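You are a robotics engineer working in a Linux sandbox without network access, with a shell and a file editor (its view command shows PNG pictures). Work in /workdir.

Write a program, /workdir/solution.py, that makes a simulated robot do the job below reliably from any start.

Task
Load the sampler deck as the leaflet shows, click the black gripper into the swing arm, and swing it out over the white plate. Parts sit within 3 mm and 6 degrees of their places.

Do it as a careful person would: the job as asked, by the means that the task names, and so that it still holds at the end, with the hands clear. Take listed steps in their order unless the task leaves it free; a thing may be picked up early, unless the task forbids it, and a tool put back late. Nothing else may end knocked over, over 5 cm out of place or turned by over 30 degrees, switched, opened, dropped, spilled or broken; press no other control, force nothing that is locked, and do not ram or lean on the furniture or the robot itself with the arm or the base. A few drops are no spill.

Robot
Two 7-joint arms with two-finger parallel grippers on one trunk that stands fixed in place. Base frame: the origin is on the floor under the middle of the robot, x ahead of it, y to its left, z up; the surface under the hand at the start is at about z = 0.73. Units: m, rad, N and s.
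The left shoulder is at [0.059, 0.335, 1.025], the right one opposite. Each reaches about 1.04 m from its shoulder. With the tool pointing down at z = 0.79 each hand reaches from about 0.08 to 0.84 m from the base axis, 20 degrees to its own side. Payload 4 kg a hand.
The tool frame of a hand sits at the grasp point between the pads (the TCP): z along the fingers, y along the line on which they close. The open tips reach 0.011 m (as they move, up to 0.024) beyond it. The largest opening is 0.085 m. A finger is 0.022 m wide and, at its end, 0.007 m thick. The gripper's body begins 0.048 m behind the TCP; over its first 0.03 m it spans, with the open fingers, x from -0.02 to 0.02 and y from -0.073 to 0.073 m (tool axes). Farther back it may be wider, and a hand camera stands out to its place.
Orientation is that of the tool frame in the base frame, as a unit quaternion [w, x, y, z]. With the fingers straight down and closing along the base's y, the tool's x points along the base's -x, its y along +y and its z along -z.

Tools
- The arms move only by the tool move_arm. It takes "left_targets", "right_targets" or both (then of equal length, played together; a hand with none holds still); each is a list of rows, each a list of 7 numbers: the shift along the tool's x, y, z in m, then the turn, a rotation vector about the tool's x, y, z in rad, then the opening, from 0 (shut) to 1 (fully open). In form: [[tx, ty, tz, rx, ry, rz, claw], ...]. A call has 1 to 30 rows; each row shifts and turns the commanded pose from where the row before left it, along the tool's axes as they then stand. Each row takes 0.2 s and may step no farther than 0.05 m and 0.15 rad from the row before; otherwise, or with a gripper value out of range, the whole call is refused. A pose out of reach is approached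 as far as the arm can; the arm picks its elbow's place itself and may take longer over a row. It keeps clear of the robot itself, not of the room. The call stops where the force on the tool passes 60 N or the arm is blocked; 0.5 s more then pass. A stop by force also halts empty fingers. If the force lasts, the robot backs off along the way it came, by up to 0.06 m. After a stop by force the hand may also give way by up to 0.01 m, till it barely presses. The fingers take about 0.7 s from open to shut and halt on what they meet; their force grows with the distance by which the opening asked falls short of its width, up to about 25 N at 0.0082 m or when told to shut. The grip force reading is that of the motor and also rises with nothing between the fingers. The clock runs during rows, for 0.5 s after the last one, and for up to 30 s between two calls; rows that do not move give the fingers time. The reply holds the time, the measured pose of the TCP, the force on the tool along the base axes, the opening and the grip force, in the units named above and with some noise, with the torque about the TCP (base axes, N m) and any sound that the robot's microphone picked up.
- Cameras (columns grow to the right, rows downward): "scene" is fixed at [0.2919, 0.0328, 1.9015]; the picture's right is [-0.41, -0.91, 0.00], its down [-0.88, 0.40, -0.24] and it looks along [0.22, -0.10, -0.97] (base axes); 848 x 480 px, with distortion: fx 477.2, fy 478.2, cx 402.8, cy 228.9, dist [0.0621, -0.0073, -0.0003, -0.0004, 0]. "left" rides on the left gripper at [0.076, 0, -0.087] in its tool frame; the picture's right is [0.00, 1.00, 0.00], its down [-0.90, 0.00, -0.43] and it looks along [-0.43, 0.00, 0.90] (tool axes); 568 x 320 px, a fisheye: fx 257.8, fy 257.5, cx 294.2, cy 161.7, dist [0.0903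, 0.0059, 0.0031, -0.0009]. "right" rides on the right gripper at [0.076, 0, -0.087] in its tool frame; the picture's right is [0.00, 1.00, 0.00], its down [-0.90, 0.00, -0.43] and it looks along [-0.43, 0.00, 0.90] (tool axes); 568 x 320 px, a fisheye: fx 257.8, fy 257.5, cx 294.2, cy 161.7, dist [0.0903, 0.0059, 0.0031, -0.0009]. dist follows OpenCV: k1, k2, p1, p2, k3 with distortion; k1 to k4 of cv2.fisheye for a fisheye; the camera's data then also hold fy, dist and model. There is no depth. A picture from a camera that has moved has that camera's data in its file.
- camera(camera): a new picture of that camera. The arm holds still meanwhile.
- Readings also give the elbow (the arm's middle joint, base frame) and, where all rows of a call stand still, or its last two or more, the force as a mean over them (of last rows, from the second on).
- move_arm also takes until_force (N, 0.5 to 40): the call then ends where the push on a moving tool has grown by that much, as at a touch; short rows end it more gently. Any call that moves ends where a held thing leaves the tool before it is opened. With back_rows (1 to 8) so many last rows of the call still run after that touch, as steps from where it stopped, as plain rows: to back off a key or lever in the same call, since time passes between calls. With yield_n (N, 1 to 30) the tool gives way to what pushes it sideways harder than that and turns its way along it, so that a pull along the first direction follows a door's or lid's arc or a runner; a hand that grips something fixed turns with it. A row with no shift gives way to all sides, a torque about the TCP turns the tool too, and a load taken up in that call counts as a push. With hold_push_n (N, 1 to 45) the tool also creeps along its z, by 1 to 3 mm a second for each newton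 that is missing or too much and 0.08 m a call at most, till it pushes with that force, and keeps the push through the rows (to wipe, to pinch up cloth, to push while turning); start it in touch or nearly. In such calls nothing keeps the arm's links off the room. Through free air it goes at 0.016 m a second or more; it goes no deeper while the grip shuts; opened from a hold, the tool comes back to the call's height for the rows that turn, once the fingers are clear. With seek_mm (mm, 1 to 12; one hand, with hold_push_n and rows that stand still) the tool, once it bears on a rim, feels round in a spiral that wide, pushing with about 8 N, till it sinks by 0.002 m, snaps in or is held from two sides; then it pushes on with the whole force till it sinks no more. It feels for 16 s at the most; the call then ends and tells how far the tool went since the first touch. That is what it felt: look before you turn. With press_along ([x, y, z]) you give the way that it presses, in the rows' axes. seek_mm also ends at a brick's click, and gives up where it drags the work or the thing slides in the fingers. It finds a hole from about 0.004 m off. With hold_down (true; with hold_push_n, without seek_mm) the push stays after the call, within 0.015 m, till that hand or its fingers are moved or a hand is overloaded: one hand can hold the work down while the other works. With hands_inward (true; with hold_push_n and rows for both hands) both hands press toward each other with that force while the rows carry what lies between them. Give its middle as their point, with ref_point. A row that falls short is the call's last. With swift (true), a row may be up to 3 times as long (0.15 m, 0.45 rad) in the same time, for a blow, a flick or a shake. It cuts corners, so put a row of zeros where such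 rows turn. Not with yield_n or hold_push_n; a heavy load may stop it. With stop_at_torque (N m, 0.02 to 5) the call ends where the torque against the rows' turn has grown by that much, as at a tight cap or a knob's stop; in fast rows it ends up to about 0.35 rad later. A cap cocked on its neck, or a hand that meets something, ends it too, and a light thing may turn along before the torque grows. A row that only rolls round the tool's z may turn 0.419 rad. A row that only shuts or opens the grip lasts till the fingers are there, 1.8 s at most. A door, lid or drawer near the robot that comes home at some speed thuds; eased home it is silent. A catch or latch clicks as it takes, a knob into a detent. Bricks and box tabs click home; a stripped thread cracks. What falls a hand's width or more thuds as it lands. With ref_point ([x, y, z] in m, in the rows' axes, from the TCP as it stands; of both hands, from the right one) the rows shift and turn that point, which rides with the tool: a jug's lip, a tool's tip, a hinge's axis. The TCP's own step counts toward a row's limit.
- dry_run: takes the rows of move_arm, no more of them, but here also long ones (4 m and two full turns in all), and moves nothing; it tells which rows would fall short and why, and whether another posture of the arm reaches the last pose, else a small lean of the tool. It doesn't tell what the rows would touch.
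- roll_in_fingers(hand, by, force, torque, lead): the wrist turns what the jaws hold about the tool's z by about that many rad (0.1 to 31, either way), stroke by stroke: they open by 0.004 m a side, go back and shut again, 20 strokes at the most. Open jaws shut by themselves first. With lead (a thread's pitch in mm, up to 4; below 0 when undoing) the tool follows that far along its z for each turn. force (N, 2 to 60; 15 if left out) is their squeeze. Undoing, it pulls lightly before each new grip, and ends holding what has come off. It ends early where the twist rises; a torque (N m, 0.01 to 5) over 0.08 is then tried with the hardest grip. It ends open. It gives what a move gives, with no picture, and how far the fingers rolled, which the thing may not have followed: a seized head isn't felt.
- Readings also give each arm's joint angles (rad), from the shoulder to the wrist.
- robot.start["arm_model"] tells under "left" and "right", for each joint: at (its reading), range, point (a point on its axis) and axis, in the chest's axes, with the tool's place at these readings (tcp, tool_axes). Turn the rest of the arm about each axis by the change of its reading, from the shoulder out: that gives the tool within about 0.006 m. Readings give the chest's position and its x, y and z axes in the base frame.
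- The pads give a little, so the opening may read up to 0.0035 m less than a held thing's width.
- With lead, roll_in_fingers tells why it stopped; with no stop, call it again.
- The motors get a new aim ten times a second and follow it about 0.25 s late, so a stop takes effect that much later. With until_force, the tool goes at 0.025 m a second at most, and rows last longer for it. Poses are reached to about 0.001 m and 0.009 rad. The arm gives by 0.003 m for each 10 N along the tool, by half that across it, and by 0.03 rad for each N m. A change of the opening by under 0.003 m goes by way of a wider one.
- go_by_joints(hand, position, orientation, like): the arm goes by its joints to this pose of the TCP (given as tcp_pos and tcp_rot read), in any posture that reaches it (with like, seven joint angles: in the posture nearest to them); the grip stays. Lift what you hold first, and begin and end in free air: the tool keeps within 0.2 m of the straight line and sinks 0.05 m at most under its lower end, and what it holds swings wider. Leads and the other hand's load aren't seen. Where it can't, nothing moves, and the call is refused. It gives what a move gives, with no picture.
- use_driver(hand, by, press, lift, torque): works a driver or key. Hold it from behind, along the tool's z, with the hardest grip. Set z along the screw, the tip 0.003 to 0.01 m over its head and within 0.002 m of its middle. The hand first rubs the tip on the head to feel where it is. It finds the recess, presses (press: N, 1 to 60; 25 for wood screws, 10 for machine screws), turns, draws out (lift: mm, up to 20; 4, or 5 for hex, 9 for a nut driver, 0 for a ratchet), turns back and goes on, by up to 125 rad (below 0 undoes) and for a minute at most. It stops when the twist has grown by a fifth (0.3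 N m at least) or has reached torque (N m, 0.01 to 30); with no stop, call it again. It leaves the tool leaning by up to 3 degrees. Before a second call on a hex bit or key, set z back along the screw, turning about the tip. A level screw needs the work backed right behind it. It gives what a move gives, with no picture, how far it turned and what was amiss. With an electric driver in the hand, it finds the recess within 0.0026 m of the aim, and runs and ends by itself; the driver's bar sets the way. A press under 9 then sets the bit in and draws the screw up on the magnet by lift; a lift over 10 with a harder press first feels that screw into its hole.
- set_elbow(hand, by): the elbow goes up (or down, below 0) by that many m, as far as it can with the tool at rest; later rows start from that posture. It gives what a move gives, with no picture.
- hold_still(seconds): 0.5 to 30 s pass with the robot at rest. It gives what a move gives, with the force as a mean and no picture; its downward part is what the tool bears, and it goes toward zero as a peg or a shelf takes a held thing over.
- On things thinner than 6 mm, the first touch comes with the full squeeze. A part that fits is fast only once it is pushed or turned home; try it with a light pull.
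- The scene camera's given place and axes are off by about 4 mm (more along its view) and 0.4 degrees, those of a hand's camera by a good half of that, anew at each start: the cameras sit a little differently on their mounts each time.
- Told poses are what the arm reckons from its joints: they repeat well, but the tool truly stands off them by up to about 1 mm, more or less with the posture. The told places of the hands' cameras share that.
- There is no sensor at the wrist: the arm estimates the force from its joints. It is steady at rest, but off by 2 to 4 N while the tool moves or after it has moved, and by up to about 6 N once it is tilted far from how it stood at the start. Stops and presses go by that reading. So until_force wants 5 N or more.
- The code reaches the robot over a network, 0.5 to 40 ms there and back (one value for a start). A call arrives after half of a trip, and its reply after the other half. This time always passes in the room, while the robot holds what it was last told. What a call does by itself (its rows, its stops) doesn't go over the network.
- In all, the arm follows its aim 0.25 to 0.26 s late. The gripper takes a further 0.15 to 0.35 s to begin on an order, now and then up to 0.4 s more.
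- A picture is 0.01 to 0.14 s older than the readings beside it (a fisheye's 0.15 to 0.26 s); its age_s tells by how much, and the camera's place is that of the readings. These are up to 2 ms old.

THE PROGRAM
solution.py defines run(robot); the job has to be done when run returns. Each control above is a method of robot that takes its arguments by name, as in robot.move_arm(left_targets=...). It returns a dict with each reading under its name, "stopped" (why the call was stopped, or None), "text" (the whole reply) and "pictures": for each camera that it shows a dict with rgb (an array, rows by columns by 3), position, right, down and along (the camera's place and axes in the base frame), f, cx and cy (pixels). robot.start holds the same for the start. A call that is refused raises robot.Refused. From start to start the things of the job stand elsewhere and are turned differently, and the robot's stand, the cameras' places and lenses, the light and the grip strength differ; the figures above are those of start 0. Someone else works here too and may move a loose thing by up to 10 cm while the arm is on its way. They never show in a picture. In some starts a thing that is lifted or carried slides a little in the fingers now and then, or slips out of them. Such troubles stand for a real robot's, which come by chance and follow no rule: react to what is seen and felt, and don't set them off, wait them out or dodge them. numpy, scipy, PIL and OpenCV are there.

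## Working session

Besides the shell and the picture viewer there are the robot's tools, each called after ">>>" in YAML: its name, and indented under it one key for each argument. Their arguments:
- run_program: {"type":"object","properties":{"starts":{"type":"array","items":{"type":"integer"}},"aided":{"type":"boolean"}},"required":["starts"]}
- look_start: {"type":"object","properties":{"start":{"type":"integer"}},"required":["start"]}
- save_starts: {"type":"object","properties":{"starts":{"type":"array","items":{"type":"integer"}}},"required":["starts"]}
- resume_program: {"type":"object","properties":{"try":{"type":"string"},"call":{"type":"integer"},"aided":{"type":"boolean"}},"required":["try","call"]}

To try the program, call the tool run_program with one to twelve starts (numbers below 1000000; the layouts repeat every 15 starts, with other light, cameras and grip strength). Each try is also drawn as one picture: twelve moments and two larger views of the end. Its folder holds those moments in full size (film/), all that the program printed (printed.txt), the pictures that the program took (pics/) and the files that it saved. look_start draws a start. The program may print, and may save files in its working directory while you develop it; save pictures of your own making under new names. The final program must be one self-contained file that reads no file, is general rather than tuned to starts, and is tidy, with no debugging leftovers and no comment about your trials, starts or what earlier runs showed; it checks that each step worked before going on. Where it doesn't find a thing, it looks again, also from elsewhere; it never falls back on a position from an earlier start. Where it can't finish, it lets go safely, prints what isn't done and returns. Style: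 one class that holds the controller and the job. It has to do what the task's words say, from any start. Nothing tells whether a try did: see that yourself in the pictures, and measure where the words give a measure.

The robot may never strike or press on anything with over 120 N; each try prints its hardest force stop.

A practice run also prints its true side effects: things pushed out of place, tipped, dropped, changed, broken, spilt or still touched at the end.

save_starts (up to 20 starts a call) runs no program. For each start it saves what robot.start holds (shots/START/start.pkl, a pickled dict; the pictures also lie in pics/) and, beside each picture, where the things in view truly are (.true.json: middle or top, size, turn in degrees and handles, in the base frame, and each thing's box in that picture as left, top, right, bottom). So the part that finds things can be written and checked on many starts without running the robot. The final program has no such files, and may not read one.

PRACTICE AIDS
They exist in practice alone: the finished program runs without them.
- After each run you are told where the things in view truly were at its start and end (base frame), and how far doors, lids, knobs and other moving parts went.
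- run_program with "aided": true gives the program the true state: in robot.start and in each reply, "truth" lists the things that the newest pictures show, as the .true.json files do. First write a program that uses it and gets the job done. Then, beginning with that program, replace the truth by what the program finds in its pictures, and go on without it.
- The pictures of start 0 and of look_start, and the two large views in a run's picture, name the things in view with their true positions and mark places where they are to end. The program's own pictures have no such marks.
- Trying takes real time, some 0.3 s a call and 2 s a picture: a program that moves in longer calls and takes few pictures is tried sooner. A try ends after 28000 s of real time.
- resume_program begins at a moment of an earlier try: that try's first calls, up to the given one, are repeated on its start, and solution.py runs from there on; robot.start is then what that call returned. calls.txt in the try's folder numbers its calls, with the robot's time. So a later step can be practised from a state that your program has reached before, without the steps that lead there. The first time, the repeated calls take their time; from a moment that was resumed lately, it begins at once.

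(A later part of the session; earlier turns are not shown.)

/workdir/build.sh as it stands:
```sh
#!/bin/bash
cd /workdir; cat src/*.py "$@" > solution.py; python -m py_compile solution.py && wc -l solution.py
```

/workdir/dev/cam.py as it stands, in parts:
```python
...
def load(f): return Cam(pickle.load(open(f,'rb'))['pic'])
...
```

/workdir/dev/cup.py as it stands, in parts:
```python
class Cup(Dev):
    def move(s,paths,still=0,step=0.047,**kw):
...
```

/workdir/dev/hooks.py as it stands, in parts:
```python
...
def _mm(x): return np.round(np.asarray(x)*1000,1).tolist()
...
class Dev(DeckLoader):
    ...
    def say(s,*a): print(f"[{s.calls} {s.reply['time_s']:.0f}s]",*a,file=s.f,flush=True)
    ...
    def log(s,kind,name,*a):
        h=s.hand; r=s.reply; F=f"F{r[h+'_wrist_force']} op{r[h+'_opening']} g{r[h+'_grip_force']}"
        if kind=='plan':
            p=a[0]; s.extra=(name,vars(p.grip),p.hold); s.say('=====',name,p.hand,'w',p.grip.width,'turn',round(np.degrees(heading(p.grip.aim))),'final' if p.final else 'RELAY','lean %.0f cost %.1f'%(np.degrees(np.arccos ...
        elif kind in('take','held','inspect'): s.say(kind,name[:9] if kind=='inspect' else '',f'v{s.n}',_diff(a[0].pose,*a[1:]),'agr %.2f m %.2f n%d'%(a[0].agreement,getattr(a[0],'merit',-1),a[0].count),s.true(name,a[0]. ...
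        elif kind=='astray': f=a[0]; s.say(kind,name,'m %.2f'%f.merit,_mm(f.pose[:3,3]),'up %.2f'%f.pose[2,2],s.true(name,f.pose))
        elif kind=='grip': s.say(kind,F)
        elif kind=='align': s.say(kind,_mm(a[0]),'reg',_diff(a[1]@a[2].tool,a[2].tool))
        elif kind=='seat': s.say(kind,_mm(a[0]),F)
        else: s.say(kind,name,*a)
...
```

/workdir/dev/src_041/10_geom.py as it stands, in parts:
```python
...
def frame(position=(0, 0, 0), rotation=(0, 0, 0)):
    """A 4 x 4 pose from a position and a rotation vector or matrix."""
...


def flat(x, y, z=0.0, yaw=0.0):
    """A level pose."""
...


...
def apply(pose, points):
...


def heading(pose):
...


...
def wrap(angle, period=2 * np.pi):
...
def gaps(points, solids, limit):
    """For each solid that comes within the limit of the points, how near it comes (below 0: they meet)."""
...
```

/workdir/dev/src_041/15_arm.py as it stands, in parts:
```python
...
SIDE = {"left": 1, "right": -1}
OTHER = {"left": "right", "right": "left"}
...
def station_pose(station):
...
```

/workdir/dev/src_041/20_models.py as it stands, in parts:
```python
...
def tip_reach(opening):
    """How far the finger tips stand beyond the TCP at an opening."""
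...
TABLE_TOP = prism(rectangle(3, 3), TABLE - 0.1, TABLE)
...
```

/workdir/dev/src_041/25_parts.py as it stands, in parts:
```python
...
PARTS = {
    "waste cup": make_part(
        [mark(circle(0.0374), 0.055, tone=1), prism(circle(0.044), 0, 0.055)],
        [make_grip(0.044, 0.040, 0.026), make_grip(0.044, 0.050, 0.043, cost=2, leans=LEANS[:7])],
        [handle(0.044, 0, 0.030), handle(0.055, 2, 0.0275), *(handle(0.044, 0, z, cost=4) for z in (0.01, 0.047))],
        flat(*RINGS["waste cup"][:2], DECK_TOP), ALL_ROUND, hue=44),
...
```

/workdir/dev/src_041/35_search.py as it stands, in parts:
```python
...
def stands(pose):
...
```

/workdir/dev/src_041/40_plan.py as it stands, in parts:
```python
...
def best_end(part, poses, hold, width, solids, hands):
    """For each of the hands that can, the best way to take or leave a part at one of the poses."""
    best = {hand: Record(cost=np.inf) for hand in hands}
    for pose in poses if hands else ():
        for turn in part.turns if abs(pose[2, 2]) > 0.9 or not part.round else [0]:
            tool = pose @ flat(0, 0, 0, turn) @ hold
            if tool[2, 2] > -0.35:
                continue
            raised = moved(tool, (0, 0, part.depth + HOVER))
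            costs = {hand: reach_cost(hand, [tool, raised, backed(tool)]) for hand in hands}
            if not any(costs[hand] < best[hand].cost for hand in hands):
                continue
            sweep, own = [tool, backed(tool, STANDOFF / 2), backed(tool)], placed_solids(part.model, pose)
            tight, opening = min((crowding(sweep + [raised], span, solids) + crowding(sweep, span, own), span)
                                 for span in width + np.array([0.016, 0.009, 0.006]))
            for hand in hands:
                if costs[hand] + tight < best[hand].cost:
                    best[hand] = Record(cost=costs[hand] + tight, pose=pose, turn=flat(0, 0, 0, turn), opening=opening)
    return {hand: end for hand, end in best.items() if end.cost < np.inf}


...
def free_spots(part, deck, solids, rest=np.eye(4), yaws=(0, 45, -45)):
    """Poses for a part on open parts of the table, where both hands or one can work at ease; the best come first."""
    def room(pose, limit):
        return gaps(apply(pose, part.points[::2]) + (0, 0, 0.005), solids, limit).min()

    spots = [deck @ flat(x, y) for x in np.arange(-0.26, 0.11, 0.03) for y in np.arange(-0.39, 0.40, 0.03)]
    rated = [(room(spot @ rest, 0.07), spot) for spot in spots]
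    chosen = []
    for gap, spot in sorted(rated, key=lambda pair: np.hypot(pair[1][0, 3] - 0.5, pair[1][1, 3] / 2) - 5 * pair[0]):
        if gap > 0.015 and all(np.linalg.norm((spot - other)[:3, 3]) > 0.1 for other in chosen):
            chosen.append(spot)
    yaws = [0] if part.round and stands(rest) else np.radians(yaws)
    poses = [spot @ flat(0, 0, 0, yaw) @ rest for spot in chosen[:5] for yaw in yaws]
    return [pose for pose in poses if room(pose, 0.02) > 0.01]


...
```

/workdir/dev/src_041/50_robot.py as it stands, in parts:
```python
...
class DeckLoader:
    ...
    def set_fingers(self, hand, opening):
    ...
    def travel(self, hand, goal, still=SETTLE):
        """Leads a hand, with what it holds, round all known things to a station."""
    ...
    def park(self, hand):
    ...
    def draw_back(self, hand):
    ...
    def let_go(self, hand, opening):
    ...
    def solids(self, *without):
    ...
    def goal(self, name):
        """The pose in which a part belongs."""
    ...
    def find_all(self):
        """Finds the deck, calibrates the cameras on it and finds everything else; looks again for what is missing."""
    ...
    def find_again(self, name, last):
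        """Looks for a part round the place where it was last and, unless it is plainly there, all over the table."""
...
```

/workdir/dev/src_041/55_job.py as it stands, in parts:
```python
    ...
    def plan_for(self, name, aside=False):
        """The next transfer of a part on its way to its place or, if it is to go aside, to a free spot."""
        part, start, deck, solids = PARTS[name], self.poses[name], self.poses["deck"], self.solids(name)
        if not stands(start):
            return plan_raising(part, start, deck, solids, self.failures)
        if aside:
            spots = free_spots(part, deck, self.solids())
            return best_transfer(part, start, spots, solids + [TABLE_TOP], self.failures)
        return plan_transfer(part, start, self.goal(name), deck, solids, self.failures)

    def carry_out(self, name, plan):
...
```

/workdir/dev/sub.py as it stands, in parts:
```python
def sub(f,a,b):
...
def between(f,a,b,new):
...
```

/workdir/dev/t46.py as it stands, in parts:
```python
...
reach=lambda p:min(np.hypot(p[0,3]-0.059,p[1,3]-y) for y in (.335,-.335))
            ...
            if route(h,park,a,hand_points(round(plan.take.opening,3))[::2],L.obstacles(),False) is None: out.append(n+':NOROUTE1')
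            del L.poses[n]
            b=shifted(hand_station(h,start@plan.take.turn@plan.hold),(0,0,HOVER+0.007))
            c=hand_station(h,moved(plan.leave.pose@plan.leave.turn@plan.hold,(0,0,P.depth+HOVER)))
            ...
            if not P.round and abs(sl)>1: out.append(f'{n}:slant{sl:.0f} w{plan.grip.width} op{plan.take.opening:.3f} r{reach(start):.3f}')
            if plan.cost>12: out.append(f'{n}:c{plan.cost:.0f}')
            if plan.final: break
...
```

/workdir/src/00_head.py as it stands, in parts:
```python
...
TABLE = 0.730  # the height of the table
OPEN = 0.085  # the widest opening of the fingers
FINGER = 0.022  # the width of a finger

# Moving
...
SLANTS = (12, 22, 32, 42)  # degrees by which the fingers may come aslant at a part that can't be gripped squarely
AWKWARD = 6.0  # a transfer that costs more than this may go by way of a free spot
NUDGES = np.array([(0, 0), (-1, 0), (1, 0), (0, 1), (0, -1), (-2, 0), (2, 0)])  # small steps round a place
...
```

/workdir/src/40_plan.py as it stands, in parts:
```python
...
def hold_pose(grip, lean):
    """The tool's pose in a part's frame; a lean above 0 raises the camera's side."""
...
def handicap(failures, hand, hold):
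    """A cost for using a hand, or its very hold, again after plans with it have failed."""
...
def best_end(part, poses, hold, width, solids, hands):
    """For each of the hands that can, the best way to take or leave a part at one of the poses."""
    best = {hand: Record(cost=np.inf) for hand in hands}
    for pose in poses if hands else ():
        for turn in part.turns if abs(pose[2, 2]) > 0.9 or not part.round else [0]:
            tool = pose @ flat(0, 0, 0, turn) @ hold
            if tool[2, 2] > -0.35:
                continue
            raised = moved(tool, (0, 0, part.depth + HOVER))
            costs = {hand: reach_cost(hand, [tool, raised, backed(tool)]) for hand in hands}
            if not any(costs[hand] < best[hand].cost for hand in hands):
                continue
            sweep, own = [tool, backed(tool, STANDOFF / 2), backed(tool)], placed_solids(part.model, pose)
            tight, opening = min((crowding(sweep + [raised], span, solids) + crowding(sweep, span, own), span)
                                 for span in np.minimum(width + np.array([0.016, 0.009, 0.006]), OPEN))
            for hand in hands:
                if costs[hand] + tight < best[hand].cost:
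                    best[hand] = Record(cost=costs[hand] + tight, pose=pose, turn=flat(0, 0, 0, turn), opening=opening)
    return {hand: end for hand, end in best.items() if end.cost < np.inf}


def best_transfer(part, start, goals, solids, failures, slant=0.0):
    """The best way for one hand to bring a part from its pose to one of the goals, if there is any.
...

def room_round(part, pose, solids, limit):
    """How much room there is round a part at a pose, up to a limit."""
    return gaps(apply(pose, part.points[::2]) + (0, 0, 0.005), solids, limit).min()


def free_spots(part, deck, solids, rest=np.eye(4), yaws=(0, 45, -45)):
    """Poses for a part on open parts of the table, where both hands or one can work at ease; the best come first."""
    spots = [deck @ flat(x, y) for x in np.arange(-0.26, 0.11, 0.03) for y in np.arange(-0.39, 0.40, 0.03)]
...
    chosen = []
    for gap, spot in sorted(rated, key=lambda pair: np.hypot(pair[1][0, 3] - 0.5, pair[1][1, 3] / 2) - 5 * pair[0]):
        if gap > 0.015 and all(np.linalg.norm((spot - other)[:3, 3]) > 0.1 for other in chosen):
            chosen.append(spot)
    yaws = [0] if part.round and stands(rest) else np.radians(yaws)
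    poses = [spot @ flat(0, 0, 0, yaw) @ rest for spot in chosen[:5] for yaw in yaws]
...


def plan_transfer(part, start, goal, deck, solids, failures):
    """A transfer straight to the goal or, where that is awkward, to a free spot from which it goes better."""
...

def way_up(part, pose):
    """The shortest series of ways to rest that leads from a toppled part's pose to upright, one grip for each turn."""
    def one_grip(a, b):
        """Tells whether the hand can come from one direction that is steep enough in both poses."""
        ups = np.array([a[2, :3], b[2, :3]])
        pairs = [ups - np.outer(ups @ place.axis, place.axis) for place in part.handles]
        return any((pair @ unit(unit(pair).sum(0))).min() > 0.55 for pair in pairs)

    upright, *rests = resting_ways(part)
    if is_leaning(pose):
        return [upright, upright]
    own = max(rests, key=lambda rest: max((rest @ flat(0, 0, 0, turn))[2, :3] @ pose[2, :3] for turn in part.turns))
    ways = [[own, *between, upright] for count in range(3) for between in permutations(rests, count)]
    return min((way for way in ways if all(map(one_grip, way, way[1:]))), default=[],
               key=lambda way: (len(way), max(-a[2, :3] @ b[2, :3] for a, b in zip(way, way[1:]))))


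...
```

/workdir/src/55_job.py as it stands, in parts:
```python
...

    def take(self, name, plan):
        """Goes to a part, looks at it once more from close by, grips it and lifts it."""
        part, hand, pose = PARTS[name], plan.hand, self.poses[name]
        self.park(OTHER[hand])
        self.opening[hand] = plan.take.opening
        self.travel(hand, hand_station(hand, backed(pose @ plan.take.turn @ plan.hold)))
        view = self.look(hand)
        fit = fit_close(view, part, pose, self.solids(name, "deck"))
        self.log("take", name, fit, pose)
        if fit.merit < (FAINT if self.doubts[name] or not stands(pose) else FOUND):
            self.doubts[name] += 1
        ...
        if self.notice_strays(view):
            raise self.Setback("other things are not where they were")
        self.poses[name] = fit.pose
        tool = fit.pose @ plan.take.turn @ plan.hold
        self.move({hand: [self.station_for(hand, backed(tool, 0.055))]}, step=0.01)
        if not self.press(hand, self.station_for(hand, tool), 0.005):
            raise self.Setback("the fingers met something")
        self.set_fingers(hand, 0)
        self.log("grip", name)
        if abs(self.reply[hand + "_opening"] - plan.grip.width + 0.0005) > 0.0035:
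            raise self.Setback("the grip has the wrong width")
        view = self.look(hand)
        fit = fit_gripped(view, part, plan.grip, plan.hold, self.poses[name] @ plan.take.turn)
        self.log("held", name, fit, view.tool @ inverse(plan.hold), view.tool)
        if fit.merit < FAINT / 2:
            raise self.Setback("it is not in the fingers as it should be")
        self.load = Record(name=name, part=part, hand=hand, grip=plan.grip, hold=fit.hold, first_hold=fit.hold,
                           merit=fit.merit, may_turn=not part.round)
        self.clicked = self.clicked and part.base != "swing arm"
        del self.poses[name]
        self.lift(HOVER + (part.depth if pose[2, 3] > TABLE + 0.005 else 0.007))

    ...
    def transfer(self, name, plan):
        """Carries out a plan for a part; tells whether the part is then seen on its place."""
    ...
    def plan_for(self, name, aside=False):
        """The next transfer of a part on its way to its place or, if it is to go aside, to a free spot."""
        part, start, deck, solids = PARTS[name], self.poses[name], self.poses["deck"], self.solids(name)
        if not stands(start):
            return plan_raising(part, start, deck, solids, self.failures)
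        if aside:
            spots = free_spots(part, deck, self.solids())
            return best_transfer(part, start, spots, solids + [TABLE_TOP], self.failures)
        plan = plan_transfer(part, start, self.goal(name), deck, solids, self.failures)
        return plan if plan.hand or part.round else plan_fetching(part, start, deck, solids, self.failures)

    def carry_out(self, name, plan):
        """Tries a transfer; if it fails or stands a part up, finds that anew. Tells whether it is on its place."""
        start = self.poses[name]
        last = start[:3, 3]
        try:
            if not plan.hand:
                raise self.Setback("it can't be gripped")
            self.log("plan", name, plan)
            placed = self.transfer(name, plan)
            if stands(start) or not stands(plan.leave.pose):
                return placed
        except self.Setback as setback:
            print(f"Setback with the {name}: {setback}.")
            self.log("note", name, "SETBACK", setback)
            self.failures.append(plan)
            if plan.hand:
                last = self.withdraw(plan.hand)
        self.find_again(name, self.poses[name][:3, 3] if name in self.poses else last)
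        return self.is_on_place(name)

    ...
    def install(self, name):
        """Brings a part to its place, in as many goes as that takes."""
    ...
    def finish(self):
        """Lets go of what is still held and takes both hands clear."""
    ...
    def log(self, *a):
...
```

```bash
cd /workdir && cp dev/src_041/*.py src/ && cat > /tmp/e.py <<'EOF'
exec(open('dev/sub.py').read())
f='src/40_plan.py'
sub(f,'''                                 for span in width + np.array([0.016, 0.009, 0.006]))''',
'''                                 for span in np.minimum(width + np.array([0.016, 0.009, 0.006]), OPEN))''')
sub(f,'''def free_spots(''','''def room_round(part, pose, solids, limit):
    """How much room there is round a part at a pose, up to a limit."""
    return gaps(apply(pose, part.points[::2]) + (0, 0, 0.005), solids, limit).min()


def free_spots(''')
sub(f,'''    def room(pose, limit):
        return gaps(apply(pose, part.points[::2]) + (0, 0, 0.005), solids, limit).min()

''','')
sub(f,'(room(spot @ rest, 0.07), spot)','(room_round(part, spot @ rest, solids, 0.07), spot)')
sub(f,'if room(pose, 0.02) > 0.01]','if room_round(part, pose, solids, 0.02) > 0.01]')
sub(f,'''def way_up(part, pose):''','''def plan_swivel(part, start, solids, failures):
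    """A grip that comes aslant at a part that can't be gripped squarely; it turns to the fingers as they shut."""
    grips = [grip for grip in part.grips if abs(grip.aim[0, 0]) > 0.5]
    for slant in np.radians(SLANTS):
        plans = []
        for grip, side in product(grips, (1, -1)):
            swivel = grip.aim @ flat(0, 0, 0, side * slant) @ inverse(grip.aim)
            span = (grip.width + FINGER * np.sin(slant)) / np.cos(slant)
            for lean in grip.leans if span < OPEN - 0.006 else ():
                hold = swivel @ hold_pose(grip, lean)
                for hand, take in best_end(part, [start], hold, span, solids + [TABLE_TOP], SIDE).items():
                    if room_round(part, start @ take.turn @ swivel, solids, 0.01) > 0.003:
                        cost = take.cost + grip.cost + 2 * lean ** 2 + handicap(failures, hand, hold)
                        plans.append(Record(hand=hand, grip=grip, hold=hold, take=take, leave=None, cost=cost))
        if plans:
            return min(plans, key=lambda plan: plan.cost)
    return Record(hand=None)


def way_up(part, pose):''')
f='src/00_head.py'
sub(f,'''OPEN = 0.085  # the widest opening of the fingers
''','''OPEN = 0.085  # the widest opening of the fingers
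FINGER = 0.022  # the width of a finger
''')
sub(f,'''AWKWARD =''','''SLANTS = (22, 32, 42, 12)  # degrees by which the fingers may come aslant at a part, so as to turn it
AWKWARD =''')
f='src/55_job.py'
sub(f,'''        return plan_transfer(part, start, self.goal(name), deck, solids, self.failures)
''','''        plan = plan_transfer(part, start, self.goal(name), deck, solids, self.failures)
        return plan if plan.hand or part.round else plan_swivel(part, start, solids, self.failures)
''')
sub(f,'''    def take(self, name, plan):
        """Goes to a part, looks at it once more from close by, grips it and lifts it."""
''','''    def shut_on(self, name, plan):
        """Goes to a part, looks at it once more from close by and shuts the fingers on it."""
''')
sub(f,'''        self.log("grip", name)
        if abs(''','''        self.log("grip", name)

    def take(self, name, plan):
        """Grips a part, sees how it sits in the fingers and lifts it."""
        self.shut_on(name, plan)
        part, hand, pose = PARTS[name], plan.hand, self.poses[name]
        if abs(''')
sub(f,'''plan.grip, plan.hold, self.poses[name] @ plan.take.turn)''','''plan.grip, plan.hold, pose @ plan.take.turn)''')
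sub(f,'''        """Tries a transfer; if it fails or stands a part up, finds that anew. Tells whether it is on its place."""''',
'''        """Tries a plan; if it fails, stands a part up or swivels it, finds that anew. Tells if it is on its place."""''')
sub(f,'''            placed = self.transfer(name, plan)
            if stands(start) or not stands(plan.leave.pose):
                return placed
''','''            if plan.leave:
                placed = self.transfer(name, plan)
                if stands(start) or not stands(plan.leave.pose):
                    return placed
            else:
                self.shut_on(name, plan)
                self.let_go(plan.hand, plan.take.opening)
''')
f='dev/hooks.py'
sub(f,'''        if kind=='plan':
''','''        if kind=='plan' and not a[0].leave:
            p=a[0]; s.extra=(name,vars(p.grip),p.hold); s.say('===== SWIVEL',name,p.hand,'w',p.grip.width,'cost %.1f'%p.cost,_mm(p.take.opening))
        elif kind=='plan':
''')
f='dev/t46.py'
between(f,"            sl=np","            if plan.cost>12",'')
sub(f,"            del L.poses[n]\n","""            if not plan.leave:
                sw=wrap(heading(plan.hold@inverse(hold_pose(plan.grip,0)))+0,np.pi); y=plan.hold[:2,1]; sw=wrap(np.arctan2(y[1],y[0])-np.pi/2,np.pi)
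                out.append(f'{n}:swivel{np.degrees(sw):.0f} r{reach(start):.3f} c{plan.cost:.0f}'); sw-=np.sign(sw)*np.radians(7)*(plan.grip.width>.04)
                L.poses[n]=start@plan.take.turn@plan.grip.aim@flat(0,0,0,sw)@inverse(plan.grip.aim); continue
            del L.poses[n]
""")
EOF
python /tmp/e.py && diff -r dev/src_041 src; SEEDS="[0,8,23,55,59,75,78]" dev/both.sh dev/t46.py; cat /tmp/o
```

```text
diff -r dev/src_041/00_head.py src/00_head.py
23a24
> FINGER = 0.022  # the width of a finger
32a34
> SLANTS = (22, 32, 42, 12)  # degrees by which the fingers may come aslant at a part, so as to turn it
diff -r dev/src_041/40_plan.py src/40_plan.py
72c72
<                                  for span in width + np.array([0.016, 0.009, 0.006]))
---
>                                  for span in np.minimum(width + np.array([0.016, 0.009, 0.006]), OPEN))
97a98,102
> def room_round(part, pose, solids, limit):
>     """How much room there is round a part at a pose, up to a limit."""
>     return gaps(apply(pose, part.points[::2]) + (0, 0, 0.005), solids, limit).min()
> 
> 
100,102d104
<     def room(pose, limit):
<         return gaps(apply(pose, part.points[::2]) + (0, 0, 0.005), solids, limit).min()
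< 
104c106
<     rated = [(room(spot @ rest, 0.07), spot) for spot in spots]
---
>     rated = [(room_round(part, spot @ rest, solids, 0.07), spot) for spot in spots]
111c113
<     return [pose for pose in poses if room(pose, 0.02) > 0.01]
---
>     return [pose for pose in poses if room_round(part, pose, solids, 0.02) > 0.01]
126a129,147
> 
> 
> def plan_swivel(part, start, solids, failures):
>     """A grip that comes aslant at a part that can't be gripped squarely; it turns to the fingers as they shut."""
>     grips = [grip for grip in part.grips if abs(grip.aim[0, 0]) > 0.5]
>     for slant in np.radians(SLANTS):
>         plans = []
>         for grip, side in product(grips, (1, -1)):
>             swivel = grip.aim @ flat(0, 0, 0, side * slant) @ inverse(grip.aim)
>             span = (grip.width + FINGER * np.sin(slant)) / np.cos(slant)
>             for lean in grip.leans if span < OPEN - 0.006 else ():
>                 hold = swivel @ hold_pose(grip, lean)
>                 for hand, take in best_end(part, [start], hold, span, solids + [TABLE_TOP], SIDE).items():
>                     if room_round(part, start @ take.turn @ swivel, solids, 0.01) > 0.003:
>                         cost = take.cost + grip.cost + 2 * lean ** 2 + handicap(failures, hand, hold)
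>                         plans.append(Record(hand=hand, grip=grip, hold=hold, take=take, leave=None, cost=cost))
>         if plans:
>             return min(plans, key=lambda plan: plan.cost)
>     return Record(hand=None)
diff -r dev/src_041/55_job.py src/55_job.py
3,4c3,4
<     def take(self, name, plan):
<         """Goes to a part, looks at it once more from close by, grips it and lifts it."""
---
>     def shut_on(self, name, plan):
>         """Goes to a part, looks at it once more from close by and shuts the fingers on it."""
23a24,28
> 
>     def take(self, name, plan):
>         """Grips a part, sees how it sits in the fingers and lifts it."""
>         self.shut_on(name, plan)
>         part, hand, pose = PARTS[name], plan.hand, self.poses[name]
27c32
<         fit = fit_gripped(view, part, plan.grip, plan.hold, self.poses[name] @ plan.take.turn)
---
>         fit = fit_gripped(view, part, plan.grip, plan.hold, pose @ plan.take.turn)
200c205,206
<         return plan_transfer(part, start, self.goal(name), deck, solids, self.failures)
---
>         plan = plan_transfer(part, start, self.goal(name), deck, solids, self.failures)
>         return plan if plan.hand or part.round else plan_swivel(part, start, solids, self.failures)
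203c209
<         """Tries a transfer; if it fails or stands a part up, finds that anew. Tells whether it is on its place."""
---
>         """Tries a plan; if it fails, stands a part up or swivels it, finds that anew. Tells if it is on its place."""
210,212c216,222
<             placed = self.transfer(name, plan)
<             if stands(start) or not stands(plan.leave.pose):
<                 return placed
---
>             if plan.leave:
>                 placed = self.transfer(name, plan)
>                 if stands(start) or not stands(plan.leave.pose):
>                     return placed
>             else:
>                 self.shut_on(name, plan)
>                 self.let_go(plan.hand, plan.take.opening)
# {'waste cup': [0.016, 0.022], 'dye vial': [0.011, 0.019], 'tube block': [0.001, 0.017], 'blue trough': [0.013, 0.023], 'orange trough': [0.014, 0.016], 'tip rack': [0.022, 0.026], 'purple tube': [0.002, 0.009], 'green tube': [0.026, 0.027], 'yellow tube': [0.019, 0.02], 'red tube': [0.008, 0.026], 'assay plate': [0.015, 0.015], 'plate cover': [0.003, 0.012], 'black gripper': [0.002, 0.003]} 0.9225573152926597
0 0 ['orange trough:swivel22 r0.780 c4'] 34s
8 8 ['orange trough:swivel-22 r0.748 c2'] 32s
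23 8 ['assay plate:swivel22 r0.775 c2', 'assay plate:swivel22 r0.775 c2'] 31s
55 10 ['assay plate:swivel32 r0.802 c5', 'assay plate:swivel22 r0.802 c3'] 35s
59 14 ['orange trough:swivel-42 r0.774 c8'] 40s
75 0 ['orange trough:swivel22 r0.816 c4'] 41s
78 3 ['plate cover:swivel22 r0.842 c2'] 35s
```

```bash
cd /workdir && cat > dev/slant.py <<'EOF'


def _shove(d,name,far):
    part=PARTS[name]; solids=d.solids(name); opts=[]
    for hand in SIDE:
        sh=np.array([0.059,0.335*SIDE[hand],TABLE])
        for az in np.radians(np.arange(-24,16,1.5))*SIDE[hand]:
            at=lambda r:frame(sh,(0,0,az))@flat(r,0,0,np.pi/2)
            room=min(room_round(part,at(r),solids,0.06) for r in (0.62,0.65,0.68,0.72,0.75,far))
            if room>0.02 and abs((inverse(d.poses['deck'])@at(far))[1,3])<0.46: opts.append((room,hand,az,at(0.68)))
    for room,hand,az,goal in sorted(opts,key=lambda o:-o[0])[:6]:
        plan=best_transfer(part,d.poses[name],[goal],solids+[TABLE_TOP],[])
        if plan.hand: break
    else: d.say('no spot for',name); return False
    d.carry_out(name,plan)
    if np.linalg.norm((d.poses[name]-goal)[:3,3])>0.01: return False
    sh=np.array([0.059,0.335*SIDE[hand],TABLE]); lean=0.6; w=part.grips[0].width
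    def st(r,z):
        s=np.r_[apply(frame(sh,(0,0,az)),(r,0,z)),np.pi*SIDE[hand]+az,lean*np.cos(az),lean*np.sin(az)]
        s[:3]=apply(station_pose(s),(0,0,-tip_reach(0.03))); return s
    d.park(OTHER[hand]); d.set_fingers(hand,0.03)
    d.travel(hand,st(0.68-w/2-0.025,0.07)); d.move({hand:[st(0.68-w/2-0.025,0.011)]},step=0.01)
    d.move({hand:[st(far-w/2-0.008,0.011)]},step=0.005); d.draw_back(hand)
    d.find_again(name,apply(frame(sh,(0,0,az)),(far,0,0)))
    d.say('###### shoved',name,'r %.3f'%np.linalg.norm(d.poses[name][:2,3]-sh[:2]),'crosswise by %.0f'%np.degrees(wrap(heading(d.poses[name])-az-np.pi/2,np.pi)))
    return True
def run(robot):
    d=Dev(robot)
    try:
        d.find_all()
        k=int(abs(d.poses['waste cup'][0,3])*1000)
        d.install('waste cup'); d.install('dye vial')
        for i,name in enumerate(['orange trough','tip rack','assay plate'] if k%2 else ['tube block','blue trough','assay plate']):
            d.failures=[]
            _shove(d,name,(0.76,0.78,0.80)[(k+i)%3])
            d.install(name)
        d.finish()
    except Exception: print(traceback.format_exc()[-400:]); d.say(traceback.format_exc()[-900:])
EOF
./build.sh dev/hooks.py dev/slant.py
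```

```text
2006 solution.py
```

>>> run_program:
  starts: [2,4,9,13]
  aided: true

```text
start 2: the program ran to its end; ended at 240 s after 119 calls; force stops 0; side effects: none; picture: runs/045_start2/film.png
truly, at the start (base frame, m): tip rack middle [0.372, -0.026, 0.757], turned -58.0 degrees; tube block middle [0.45, 0.284, 0.745], turned -14.0 degrees; blue trough middle [0.624, 0.201, 0.751], turned 94.0 degrees; orange trough middle [0.359, 0.107, 0.751], turned 99.0 degrees; assay plate middle [0.569, -0.402, 0.739], turned -155.0 degrees; plate cover middle [0.717, -0.366, 0.741], turned 117.0 degrees; dye vial middle [0.601, -0.27, 0.761], turned -124.0 degrees; waste cup middle [0.878, -0.356, 0.757], turned -150.0 degrees; red cryo tube middle [0.619, 0.263, 0.762], turned -170.0 degrees; yellow cryo tube middle [0.669, 0.288, 0.762], turned 115.0 degrees; green cryo tube middle [0.797, 0.355, 0.762], turned -89.0 degrees; purple cryo tube middle [0.447, 0.149, 0.762], turned 66.0 degrees; plate gripper middle [0.468, -0.243, 0.782], turned -142.0 degrees; swing arm middle [0.655, -0.2, 0.849], turned to 0.0 degrees (shut 0.0, open 90.0)
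truly, at the end (base frame, m): tip rack middle [0.545, 0.075, 0.769], turned 90.0 degrees; tube block middle [0.45, 0.284, 0.745], turned -14.0 degrees; blue trough middle [0.624, 0.201, 0.751], turned 94.0 degrees; orange trough middle [0.545, -0.102, 0.763], turned 90.0 degrees; assay plate middle [0.545, -0.175, 0.751], turned -90.0 degrees; plate cover middle [0.717, -0.366, 0.741], turned 117.0 degrees; dye vial middle [0.646, -0.02, 0.773], turned -156.0 degrees; waste cup middle [0.647, 0.065, 0.77], turned 165.0 degrees; red cryo tube middle [0.619, 0.263, 0.762], turned -170.0 degrees; yellow cryo tube middle [0.669, 0.288, 0.762], turned 115.0 degrees; green cryo tube middle [0.797, 0.355, 0.762], turned -89.0 degrees; purple cryo tube middle [0.447, 0.149, 0.762], turned 66.0 degrees; plate gripper middle [0.468, -0.243, 0.782], turned -142.0 degrees; green fitting middle [0.398, 0.53, 0.736], turned 0.0 degrees; roller middle [0.495, -0.543, 0.742], turned -90.0 degrees; roller middle [0.495, -0.585, 0.742], turned -90.0 degrees
truly, parts that move: swing arm turns from 0 (shut) to 90 (open) degrees: 0 at the start, 0 to 0 on the way, 0 at the end
Setback with the waste cup: stopped in row 8 (right hand): the held thing left the tool; the commanded pose is now the measured one.

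start 4: the program ran to its end; ended at 295 s after 151 calls; force stops 0; side effects: none; picture: runs/045_start4/film.png
truly, at the start (base frame, m): tip rack middle [0.595, 0.398, 0.757], turned 5.0 degrees; tube block middle [0.439, 0.052, 0.745], turned 104.0 degrees; blue trough middle [0.762, 0.142, 0.751], turned -171.0 degrees; orange trough middle [0.451, 0.257, 0.751], turned -169.0 degrees; assay plate middle [0.723, -0.374, 0.739], turned -148.0 degrees; plate cover middle [0.672, -0.257, 0.741], turned -85.0 degrees; dye vial middle [0.597, -0.333, 0.761], turned 6.0 degrees; waste cup middle [0.831, -0.305, 0.757], turned 79.0 degrees; red cryo tube middle [0.64, 0.207, 0.762], turned -97.0 degrees; yellow cryo tube middle [0.722, 0.388, 0.762], turned 88.0 degrees; green cryo tube middle [0.669, 0.333, 0.762], turned -142.0 degrees; purple cryo tube middle [0.882, 0.226, 0.762], turned -64.0 degrees; plate gripper middle [0.494, -0.353, 0.782], turned -146.0 degrees; swing arm middle [0.705, -0.15, 0.849], turned to 0.0 degrees (shut 0.0, open 90.0); cryo tube stand middle [0.79, 0.275, 0.742], turned -90.0 degrees; roller middle [0.545, -0.451, 0.742], turned -90.0 degrees
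truly, at the end (base frame, m): tip rack middle [0.595, 0.125, 0.769], turned 90.0 degrees; tube block middle [0.439, 0.052, 0.745], turned 104.0 degrees; blue trough middle [0.762, 0.142, 0.751], turned -171.0 degrees; orange trough middle [0.595, -0.051, 0.763], turned -90.0 degrees; assay plate middle [0.595, -0.124, 0.751], turned -90.0 degrees; plate cover middle [0.672, -0.257, 0.741], turned -85.0 degrees; dye vial middle [0.698, 0.031, 0.773], turned -9.0 degrees; waste cup middle [0.696, 0.115, 0.77], turned 94.0 degrees; red cryo tube middle [0.64, 0.207, 0.762], turned -97.0 degrees; yellow cryo tube middle [0.722, 0.388, 0.762], turned 88.0 degrees; green cryo tube middle [0.669, 0.333, 0.762], turned -142.0 degrees; purple cryo tube middle [0.882, 0.226, 0.762], turned -64.0 degrees; plate gripper middle [0.494, -0.353, 0.782], turned -146.0 degrees; blue fitting middle [0.411, 0.568, 0.736], turned 0.0 degrees; yellow fitting middle [0.374, 0.58, 0.736], turned 0.0 degrees; green fitting middle [0.448, 0.58, 0.736], turned 0.0 degrees
truly, parts that move: swing arm turns from 0 (shut) to 90 (open) degrees: 0 at the start, 0 to 0 on the way, 0 at the end

start 9: the program ran to its end; ended at 399 s after 188 calls; force stops 0; side effects: none; picture: runs/045_start9/film.png
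truly, at the start (base frame, m): tip rack middle [0.368, 0.121, 0.757], turned -71.0 degrees; tube block middle [0.616, 0.373, 0.745], turned 177.0 degrees; blue trough middle [0.448, 0.299, 0.751], turned 19.0 degrees; orange trough middle [0.786, 0.457, 0.751], turned 138.0 degrees; assay plate middle [0.583, -0.295, 0.739], turned -74.0 degrees; plate cover middle [0.647, -0.199, 0.741], turned -85.0 degrees; dye vial middle [0.367, -0.298, 0.761], turned 27.0 degrees; waste cup middle [0.824, -0.259, 0.757], turned -82.0 degrees; red cryo tube middle [0.696, 0.14, 0.762], turned 127.0 degrees; yellow cryo tube middle [0.528, 0.281, 0.762], turned 143.0 degrees; green cryo tube middle [0.859, 0.286, 0.762], turned 169.0 degrees; purple cryo tube middle [0.634, 0.233, 0.762], turned 41.0 degrees; plate gripper middle [0.38, -0.122, 0.782], turned -73.0 degrees; swing arm middle [0.655, -0.1, 0.849], turned to 0.0 degrees (shut 0.0, open 90.0); cryo tube stand middle [0.74, 0.325, 0.742], turned -90.0 degrees; roller middle [0.495, -0.401, 0.742], turned -90.0 degrees
truly, at the end (base frame, m): tip rack middle [0.368, 0.121, 0.757], turned -71.0 degrees; tube block middle [0.545, 0.106, 0.757], turned -90.0 degrees; blue trough middle [0.545, 0.051, 0.763], turned 90.0 degrees; orange trough middle [0.786, 0.457, 0.751], turned 138.0 degrees; assay plate middle [0.545, -0.075, 0.751], turned 90.0 degrees; plate cover middle [0.647, -0.199, 0.741], turned -85.0 degrees; dye vial middle [0.647, 0.081, 0.773], turned -48.0 degrees; waste cup middle [0.647, 0.165, 0.77], turned -112.0 degrees; red cryo tube middle [0.696, 0.14, 0.762], turned 127.0 degrees; yellow cryo tube middle [0.528, 0.281, 0.762], turned 143.0 degrees; green cryo tube middle [0.859, 0.286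, 0.762], turned 169.0 degrees; purple cryo tube middle [0.634, 0.233, 0.762], turned 41.0 degrees; plate gripper middle [0.38, -0.122, 0.782], turned -73.0 degrees; green fitting middle [0.398, 0.63, 0.736], turned 0.0 degrees; blue fitting middle [0.361, 0.618, 0.736], turned 0.0 degrees; roller middle [0.495, -0.485, 0.742], turned -90.0 degrees
truly, parts that move: swing arm turns from 0 (shut) to 90 (open) degrees: 0 at the start, 0 to 0 on the way, 0 at the end

start 13: the program ran to its end; ended at 601 s after 298 calls; force stops 0; side effects: none; picture: runs/045_start13/film.png
truly, at the start (base frame, m): tip rack middle [0.417, 0.267, 0.757], turned -141.0 degrees; tube block middle [0.373, -0.079, 0.745], turned -36.0 degrees; blue trough middle [0.393, 0.139, 0.751], turned 125.0 degrees; orange trough middle [0.742, 0.365, 0.751], turned 57.0 degrees; assay plate middle [0.386, -0.344, 0.739], turned 100.0 degrees; plate cover middle [0.568, -0.386, 0.741], turned -107.0 degrees; dye vial middle [0.552, -0.294, 0.761], turned -40.0 degrees; waste cup middle [0.835, -0.378, 0.757], turned -91.0 degrees; red cryo tube middle [0.594, 0.242, 0.762], turned 149.0 degrees; yellow cryo tube middle [0.545, 0.278, 0.762], turned 96.0 degrees; green cryo tube middle [0.55, 0.169, 0.762], turned 162.0 degrees; purple cryo tube middle [0.856, 0.217, 0.762], turned -124.0 degrees; plate gripper middle [0.46, -0.211, 0.782], turned 49.0 degrees; swing arm middle [0.655, -0.2, 0.849], turned to 0.0 degrees (shut 0.0, open 90.0)
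truly, at the end (base frame, m): tip rack middle [0.417, 0.267, 0.757], turned -141.0 degrees; tube block middle [0.545, 0.006, 0.757], turned -90.0 degrees; blue trough middle [0.545, -0.05, 0.763], turned 90.0 degrees; orange trough middle [0.742, 0.365, 0.751], turned 57.0 degrees; assay plate middle [0.903, -0.416, 0.739], turned -2.0 degrees; plate cover middle [0.568, -0.386, 0.741], turned -107.0 degrees; dye vial middle [0.647, -0.02, 0.773], turned 5.0 degrees; waste cup middle [0.647, 0.065, 0.77], turned -92.0 degrees; red cryo tube middle [0.594, 0.242, 0.762], turned 149.0 degrees; yellow cryo tube middle [0.545, 0.278, 0.762], turned 96.0 degrees; green cryo tube middle [0.55, 0.169, 0.762], turned 162.0 degrees; purple cryo tube middle [0.856, 0.217, 0.762], turned -124.0 degrees; plate gripper middle [0.46, -0.211, 0.782], turned 49.0 degrees; roller middle [0.495, -0.501, 0.742], turned -90.0 degrees; roller middle [0.495, -0.543, 0.742], turned -90.0 degrees; swing arm middle [0.655, -0.2, 0.849], turned to 0.0 degrees (shut 0.0, open 90.0)
truly, parts that move: swing arm turns from 0 (shut) to 90 (open) degrees: 0 at the start, 0 to 0 on the way, 0 at the end
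Setback with the assay plate: it can't be gripped.
Setback with the assay plate: it can't be gripped.
Setback with the assay plate: it can't be gripped.
.bring(name) for _ in range(GOES)):
           ~~~^^^^^^^^^^^^^^^^^^^^^^^^^^^^^^^^^^^^^^^
  File "solution.py", line 1808, in <genexpr>
    if not any(self.bring(name) for _ in range(GOES)):
               ~~~~~~~~~~^^^^^^
  File "solution.py", line 1802, in bring
    raise self.Unfinished(f"no grip was found for the {name}")
<run_path>.DeckLoader.Unfinished: no grip was found for the assay plate
```

```bash
cd /workdir && cp dev/final_041.py solution.py; for s in 2 4 9 13; do echo "--- $s"; grep "=====\|######\|SETBACK\|astray\|no spot\|STOP" runs/045_start$s/log.txt | cut -c1-150 ; done
```

```text
--- 2
[26 32s] ===== waste cup right w 0.044 turn 0 final lean 30 cost 1.3 [60.0, 60.0]
[35 62s]     STOP stopped in row 8 (right hand): the held thing left the tool; the commanded pose is now the measured one
[35 68s] note waste cup SETBACK stopped in row 8 (right hand): the held thing left the tool; the commanded pose is now the measured one
[43 84s] astray waste cup m 0.81 [805.1, -356.6, 730.0] up 1.00 TRUE-est [1, 1, 1] tilt 0
[43 84s] ===== waste cup right w 0.044 turn 0 final lean -20 cost 2.2 [60.0, 60.0]
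[58 122s] ===== dye vial right w 0.028 turn 0 final lean 20 cost 1.1 [44.0, 44.0]
[74 154s] no spot for orange trough
[74 154s] ===== orange trough left w 0.028 turn 0 final lean -0 cost 0.7 [44.0, 44.0]
[89 179s] no spot for tip rack
[89 179s] ===== tip rack left w 0.05 turn 0 final lean -0 cost 0.6 [66.0, 66.0]
[103 208s] no spot for assay plate
[103 208s] ===== assay plate right w 0.054 turn 0 final lean 10 cost 2.6 [70.0, 70.0]
--- 4
[26 32s] ===== waste cup right w 0.044 turn 0 final lean 20 cost 1.1 [60.0, 60.0]
[41 75s] ===== dye vial right w 0.028 turn 0 final lean 10 cost 1.1 [44.0, 44.0]
[55 100s] no spot for orange trough
[55 100s] ===== orange trough left w 0.028 turn 0 final lean -0 cost 0.7 [44.0, 44.0]
[70 128s] no spot for tip rack
[70 128s] ===== tip rack left w 0.05 turn 0 final lean -0 cost 0.6 [66.0, 66.0]
[84 152s] ===== assay plate right w 0.054 turn 0 RELAY lean -0 cost 1.8 [70.0, 70.0]
[109 207s] astray assay plate m 0.87 [817.1, -372.9, 729.0] up 1.00 TRUE-est [1, 0, 1] tilt 0
[109 207s] ###### shoved assay plate r 0.759 crosswise by -0
[109 207s] ===== SWIVEL assay plate right w 0.054 cost 2.4 83.1
[122 238s] astray assay plate m 0.92 [817.3, -373.7, 729.0] up 1.00 TRUE-est [1, 0, 1] tilt 0
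[122 238s] ===== SWIVEL assay plate right w 0.054 cost 1.4 83.1
[135 266s] astray assay plate m 0.84 [818.3, -374.7, 729.0] up 1.00 TRUE-est [1, 0, 1] tilt 0
[135 266s] ===== assay plate right w 0.054 turn 0 final lean 20 cost 3.7 [70.0, 70.0]
--- 9
[26 32s] ===== waste cup right w 0.044 turn 0 final lean 30 cost 1.3 [60.0, 60.0]
[41 77s] ===== dye vial right w 0.028 turn 0 final lean 10 cost 0.9 [44.0, 44.0]
[55 106s] no spot for tube block
[55 106s] ===== tube block left w 0.034 turn 0 final lean -0 cost 1.0 [50.0, 50.0]
[70 138s] ===== blue trough right w 0.028 turn 0 RELAY lean 10 cost 1.9 [44.0, 44.0]
[96 199s] astray blue trough m 0.79 [818.6, -314.3, 729.0] up 1.00 TRUE-est [0, -1, 0] tilt 0
[96 199s] ###### shoved blue trough r 0.760 crosswise by -0
[96 199s] ===== SWIVEL blue trough right w 0.028 cost 4.0 55.1
[109 230s] astray blue trough m 0.82 [811.4, -311.9, 729.0] up 1.00 TRUE-est [0, 0, 0] tilt 0
[109 230s] ===== blue trough right w 0.028 turn 0 final lean 20 cost 3.1 [44.0, 37.0]
[123 258s] ===== assay plate right w 0.054 turn 0 RELAY lean -0 cost 1.8 [70.0, 70.0]
[147 310s] astray assay plate m 0.93 [839.0, -293.3, 729.0] up 1.00 TRUE-est [0, -1, 1] tilt 0
[147 310s] ###### shoved assay plate r 0.781 crosswise by -0
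[147 310s] ===== SWIVEL assay plate right w 0.054 cost 6.1 83.1
[160 340s] astray assay plate m 0.92 [825.9, -299.8, 729.0] up 1.00 TRUE-est [0, 0, 1] tilt 0
[160 340s] ===== SWIVEL assay plate right w 0.054 cost 1.8 83.1
[173 368s] astray assay plate m 0.89 [826.9, -298.6, 729.0] up 1.00 TRUE-est [-1, 0, 1] tilt 0
[173 368s] ===== assay plate right w 0.054 turn 0 final lean 20 cost 3.0 [70.0, 70.0]
--- 13
[26 32s] ===== waste cup right w 0.044 turn 0 final lean 20 cost 1.0 [60.0, 60.0]
[41 76s] ===== dye vial right w 0.028 turn 0 final lean 10 cost 0.9 [44.0, 44.0]
[55 99s] ===== tube block right w 0.034 turn 0 RELAY lean -0 cost 1.3 [50.0, 50.0]
[80 155s] astray tube block m 0.86 [816.0, -414.3, 729.5] up 1.00 TRUE-est [0, -1, 0] tilt 0
[80 155s] ###### shoved tube block r 0.761 crosswise by -0
[80 155s] ===== SWIVEL tube block right w 0.034 cost 2.6 61.6
[93 184s] astray tube block m 0.76 [816.6, -416.8, 729.5] up 1.00 TRUE-est [0, 0, 0] tilt 0
[93 184s] ===== tube block right w 0.034 turn 0 final lean 30 cost 3.2 [50.0, 50.0]
[107 212s] ===== blue trough right w 0.028 turn 0 RELAY lean -0 cost 1.1 [44.0, 44.0]
[131 267s] astray blue trough m 0.78 [835.7, -415.7, 729.0] up 1.00 TRUE-est [0, 0, 0] tilt 0
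[131 267s] ###### shoved blue trough r 0.781 crosswise by -0
[131 267s] ===== SWIVEL blue trough right w 0.028 cost 8.5 55.1
[145 298s] astray blue trough m 0.84 [821.7, -409.7, 729.0] up 1.00 TRUE-est [0, 0, 0] tilt 0
[145 298s] ===== blue trough right w 0.028 turn 0 RELAY lean 38 cost 6.9 [44.0, 44.0]
[160 335s] ===== blue trough left w 0.028 turn 0 final lean -0 cost 1.9 [44.0, 37.0]
[176 365s] ===== assay plate right w 0.054 turn 0 RELAY lean -0 cost 2.0 [70.0, 70.0]
[202 423s] astray assay plate m 0.87 [854.9, -418.5, 729.0] up 1.00 TRUE-est [0, -1, 1] tilt 0
[202 423s] ###### shoved assay plate r 0.800 crosswise by -0
[202 423s] ===== SWIVEL assay plate right w 0.054 cost 6.7 85.0
[215 454s] astray assay plate m 0.86 [864.2, -420.7, 729.0] up 1.00 TRUE-est [0, 0, 1] tilt 0
[215 454s] ===== SWIVEL assay plate right w 0.054 cost 6.8 85.0
[228 484s] astray assay plate m 0.85 [884.3, -416.8, 729.0] up 1.00 TRUE-est [0, 0, 1] tilt 0
[228 484s] ===== SWIVEL assay plate right w 0.054 cost 8.9 85.0
[241 516s] astray assay plate m 0.91 [902.6, -415.7, 729.0] up 1.00 TRUE-est [0, 0, 1] tilt 0
[241 516s] note assay plate SETBACK it can't be gripped
[247 530s] astray assay plate m 0.92 [902.6, -415.5, 729.0] up 1.00 TRUE-est [0, 0, 1] tilt 0
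[247 530s] note assay plate SETBACK it can't be gripped
[253 545s] astray assay plate m 0.90 [902.7, -415.6, 729.0] up 1.00 TRUE-est [0, 0, 1] tilt 0
[272 563s] astray assay plate m 0.86 [902.7, -415.4, 729.0] up 1.00 TRUE-est [0, -1, 1] tilt 0
[272 563s] note assay plate SETBACK it can't be gripped
[279 582s] astray assay plate m 0.88 [902.8, -415.7, 729.0] up 1.00 TRUE-est [0, 0, 1] tilt 0
[298 601s] astray assay plate m 0.86 [902.6, -415.6, 729.0] up 1.00 TRUE-est [0, 0, 1] tilt 0
```

```bash
cd /workdir && sed -n '/shoved assay plate/,/gripped/p' runs/045_start13/log.txt | cut -c1-170; sed -n '/shoved assay plate/,/final/p' runs/045_start9/log.txt | cut -c1-170; cat > dev/t48.py <<'EOF'
exec(open('/workdir/dev/lib.py').read())
run=sys.argv[1]
for f in sorted(glob.glob(f'/workdir/runs/{run}/v*.pkl'))[int(sys.argv[2]):int(sys.argv[3])]:
    d=pickle.load(open(f,'rb')); t=d['fresh'].get('assay plate'); v=d['view']; T=v['tool']
    print(f[-8:],t and (t['centre'],t['yaw']),np.round(T[:3,3],3),np.round(T[:3,2],2),np.round(T[:3,1],2))
EOF
python dev/t48.py 045_start13 60 85
```

```text
[202 423s] ###### shoved assay plate r 0.800 crosswise by -0
[202 423s] ===== SWIVEL assay plate right w 0.054 cost 6.7 85.0
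[204 429s] take  v63 [-0.9, 0.3, 0.0] [0.0, 0.0, 0.0] agr 0.83 m 0.83 n379 TRUE-est [1, -1, 1] tilt 0
[207 436s] grip F[-2.2, 0.3, 5.6] op0.0 g20.8
[215 454s] astray assay plate m 0.86 [864.2, -420.7, 729.0] up 1.00 TRUE-est [0, 0, 1] tilt 0
[215 454s] ===== SWIVEL assay plate right w 0.054 cost 6.8 85.0
[217 459s] take  v67 [-0.7, 0.2, 0.0] [0.0, 0.0, 0.0] agr 0.83 m 0.83 n379 TRUE-est [0, 0, 1] tilt 0
[220 466s] grip F[-3.4, -1.4, 4.9] op0.0 g20.5
[228 484s] astray assay plate m 0.85 [884.3, -416.8, 729.0] up 1.00 TRUE-est [0, 0, 1] tilt 0
[228 484s] ===== SWIVEL assay plate right w 0.054 cost 8.9 85.0
[230 491s] take  v71 [-0.9, 0.3, 0.0] [0.0, 0.0, 0.1] agr 0.75 m 0.75 n363 TRUE-est [1, 0, 1] tilt 0
[233 498s] grip F[-3.3, -0.6, 5.4] op0.0 g21.5
[241 516s] astray assay plate m 0.91 [902.6, -415.7, 729.0] up 1.00 TRUE-est [0, 0, 1] tilt 0
[241 516s] note assay plate SETBACK it can't be gripped
[147 310s] ###### shoved assay plate r 0.781 crosswise by -0
[147 310s] ===== SWIVEL assay plate right w 0.054 cost 6.1 83.1
[149 318s] take  v49 [-0.2, -0.8, 0.0] [0.0, 0.0, -0.1] agr 0.73 m 0.73 n336 TRUE-est [0, 0, 1] tilt 0
[152 325s] grip F[-0.2, 1.1, 2.3] op0.0572 g21.9
[160 340s] astray assay plate m 0.92 [825.9, -299.8, 729.0] up 1.00 TRUE-est [0, 0, 1] tilt 0
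[160 340s] ===== SWIVEL assay plate right w 0.054 cost 1.8 83.1
[162 348s] take  v53 [-0.3, -0.3, 0.0] [0.0, 0.0, -0.0] agr 0.76 m 0.76 n342 TRUE-est [0, 0, 1] tilt 0
[165 354s] grip F[0.3, -0.3, 3.1] op0.0549 g23.4
[173 368s] astray assay plate m 0.89 [826.9, -298.6, 729.0] up 1.00 TRUE-est [-1, 0, 1] tilt 0
[173 368s] ===== assay plate right w 0.054 turn 0 final lean 20 cost 3.0 [70.0, 70.0]
v061.pkl ([0.855, -0.419, 0.739], -6.0) [ 0.748 -0.403  0.914] [-0. -0. -1.] [-0. -1.  0.]
v062.pkl ([0.855, -0.419, 0.739], -6.0) [ 0.795 -0.458  0.914] [ 0.18  0.   -0.98] [-0.89 -0.42 -0.17]
v063.pkl ([0.855, -0.419, 0.739], -6.0) [ 0.826 -0.387  0.821] [ 0.27 -0.55 -0.79] [-0.9  -0.44  0.  ]
v064.pkl ([0.864, -0.421, 0.739], -5.0) [ 0.805 -0.368  0.915] [ 0.17 -0.   -0.98] [ 0.89 -0.43  0.16]
v065.pkl ([0.864, -0.421, 0.739], -5.0) [ 0.748 -0.403  0.914] [-0.   -0.01 -1.  ] [ 0.   -1.    0.01]
v066.pkl ([0.864, -0.421, 0.739], -5.0) [ 0.795 -0.457  0.915] [ 0.18  0.   -0.98] [-0.89 -0.42 -0.16]
v067.pkl ([0.864, -0.421, 0.739], -5.0) [ 0.836 -0.389  0.822] [ 0.28 -0.55 -0.79] [-0.89 -0.45 -0.  ]
v068.pkl ([0.884, -0.417, 0.739], -4.0) [ 0.806 -0.37   0.915] [ 0.17 -0.01 -0.98] [ 0.89 -0.42  0.16]
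v069.pkl ([0.884, -0.417, 0.739], -4.0) [ 0.748 -0.403  0.914] [ 0.  0. -1.] [ 0.01 -1.   -0.  ]
v070.pkl ([0.884, -0.417, 0.739], -4.0) [ 0.794 -0.458  0.915] [ 0.17  0.   -0.99] [-0.9  -0.42 -0.15]
v071.pkl ([0.884, -0.417, 0.739], -4.0) [ 0.848 -0.398  0.814] [ 0.35 -0.63 -0.69] [-0.88 -0.48 -0.  ]
v072.pkl ([0.903, -0.416, 0.739], -2.0) [ 0.805 -0.365  0.914] [ 0.18 -0.   -0.98] [ 0.89 -0.42  0.16]
v073.pkl ([0.903, -0.416, 0.739], -2.0) [ 0.748 -0.399  0.915] [-0.  0. -1.] [-0.01 -1.    0.  ]
v074.pkl ([0.903, -0.416, 0.739], -2.0) [ 0.795 -0.451  0.915] [ 0.18  0.   -0.98] [-0.89 -0.42 -0.16]
v075.pkl ([0.903, -0.416, 0.739], -2.0) [ 0.806 -0.364  0.915] [ 0.18 -0.   -0.98] [ 0.89 -0.42  0.16]
v076.pkl ([0.903, -0.416, 0.739], -2.0) [ 0.748 -0.397  0.914] [-0.  0. -1.] [-0. -1. -0.]
v077.pkl ([0.903, -0.416, 0.739], -2.0) [ 0.797 -0.448  0.915] [ 0.17 -0.01 -0.98] [-0.89 -0.42 -0.15]
v078.pkl ([0.903, -0.416, 0.739], -2.0) [ 0.805 -0.364  0.914] [ 0.18  0.   -0.98] [ 0.89 -0.42  0.16]
v079.pkl ([0.903, -0.416, 0.739], -2.0) [ 0.748 -0.397  0.915] [ 0. -0. -1.] [ 0. -1.  0.]
v080.pkl ([0.903, -0.416, 0.739], -2.0) [ 0.796 -0.448  0.915] [ 0.17 -0.   -0.99] [-0.9  -0.42 -0.15]
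v081.pkl ([0.903, -0.416, 0.739], -2.0) [0.473 0.311 0.986] [ 0. -0. -1.] [ 0.01 -1.    0.  ]
v082.pkl ([0.903, -0.416, 0.739], -2.0) [ 0.471 -0.169  0.986] [ 0. -0. -1.] [-0. -1.  0.]
v083.pkl ([0.903, -0.416, 0.739], -2.0) [0.568 0.31  1.   ] [ 0.34  0.   -0.94] [-0. -1. -0.]
v084.pkl ([0.903, -0.416, 0.739], -2.0) [ 0.57  -0.169  1.001] [ 0.34  0.   -0.94] [ 0. -1.  0.]
v085.pkl ([0.903, -0.416, 0.739], -2.0) [0.669 0.311 0.99 ] [ 0.57  0.   -0.82] [-0. -1. -0.]
```

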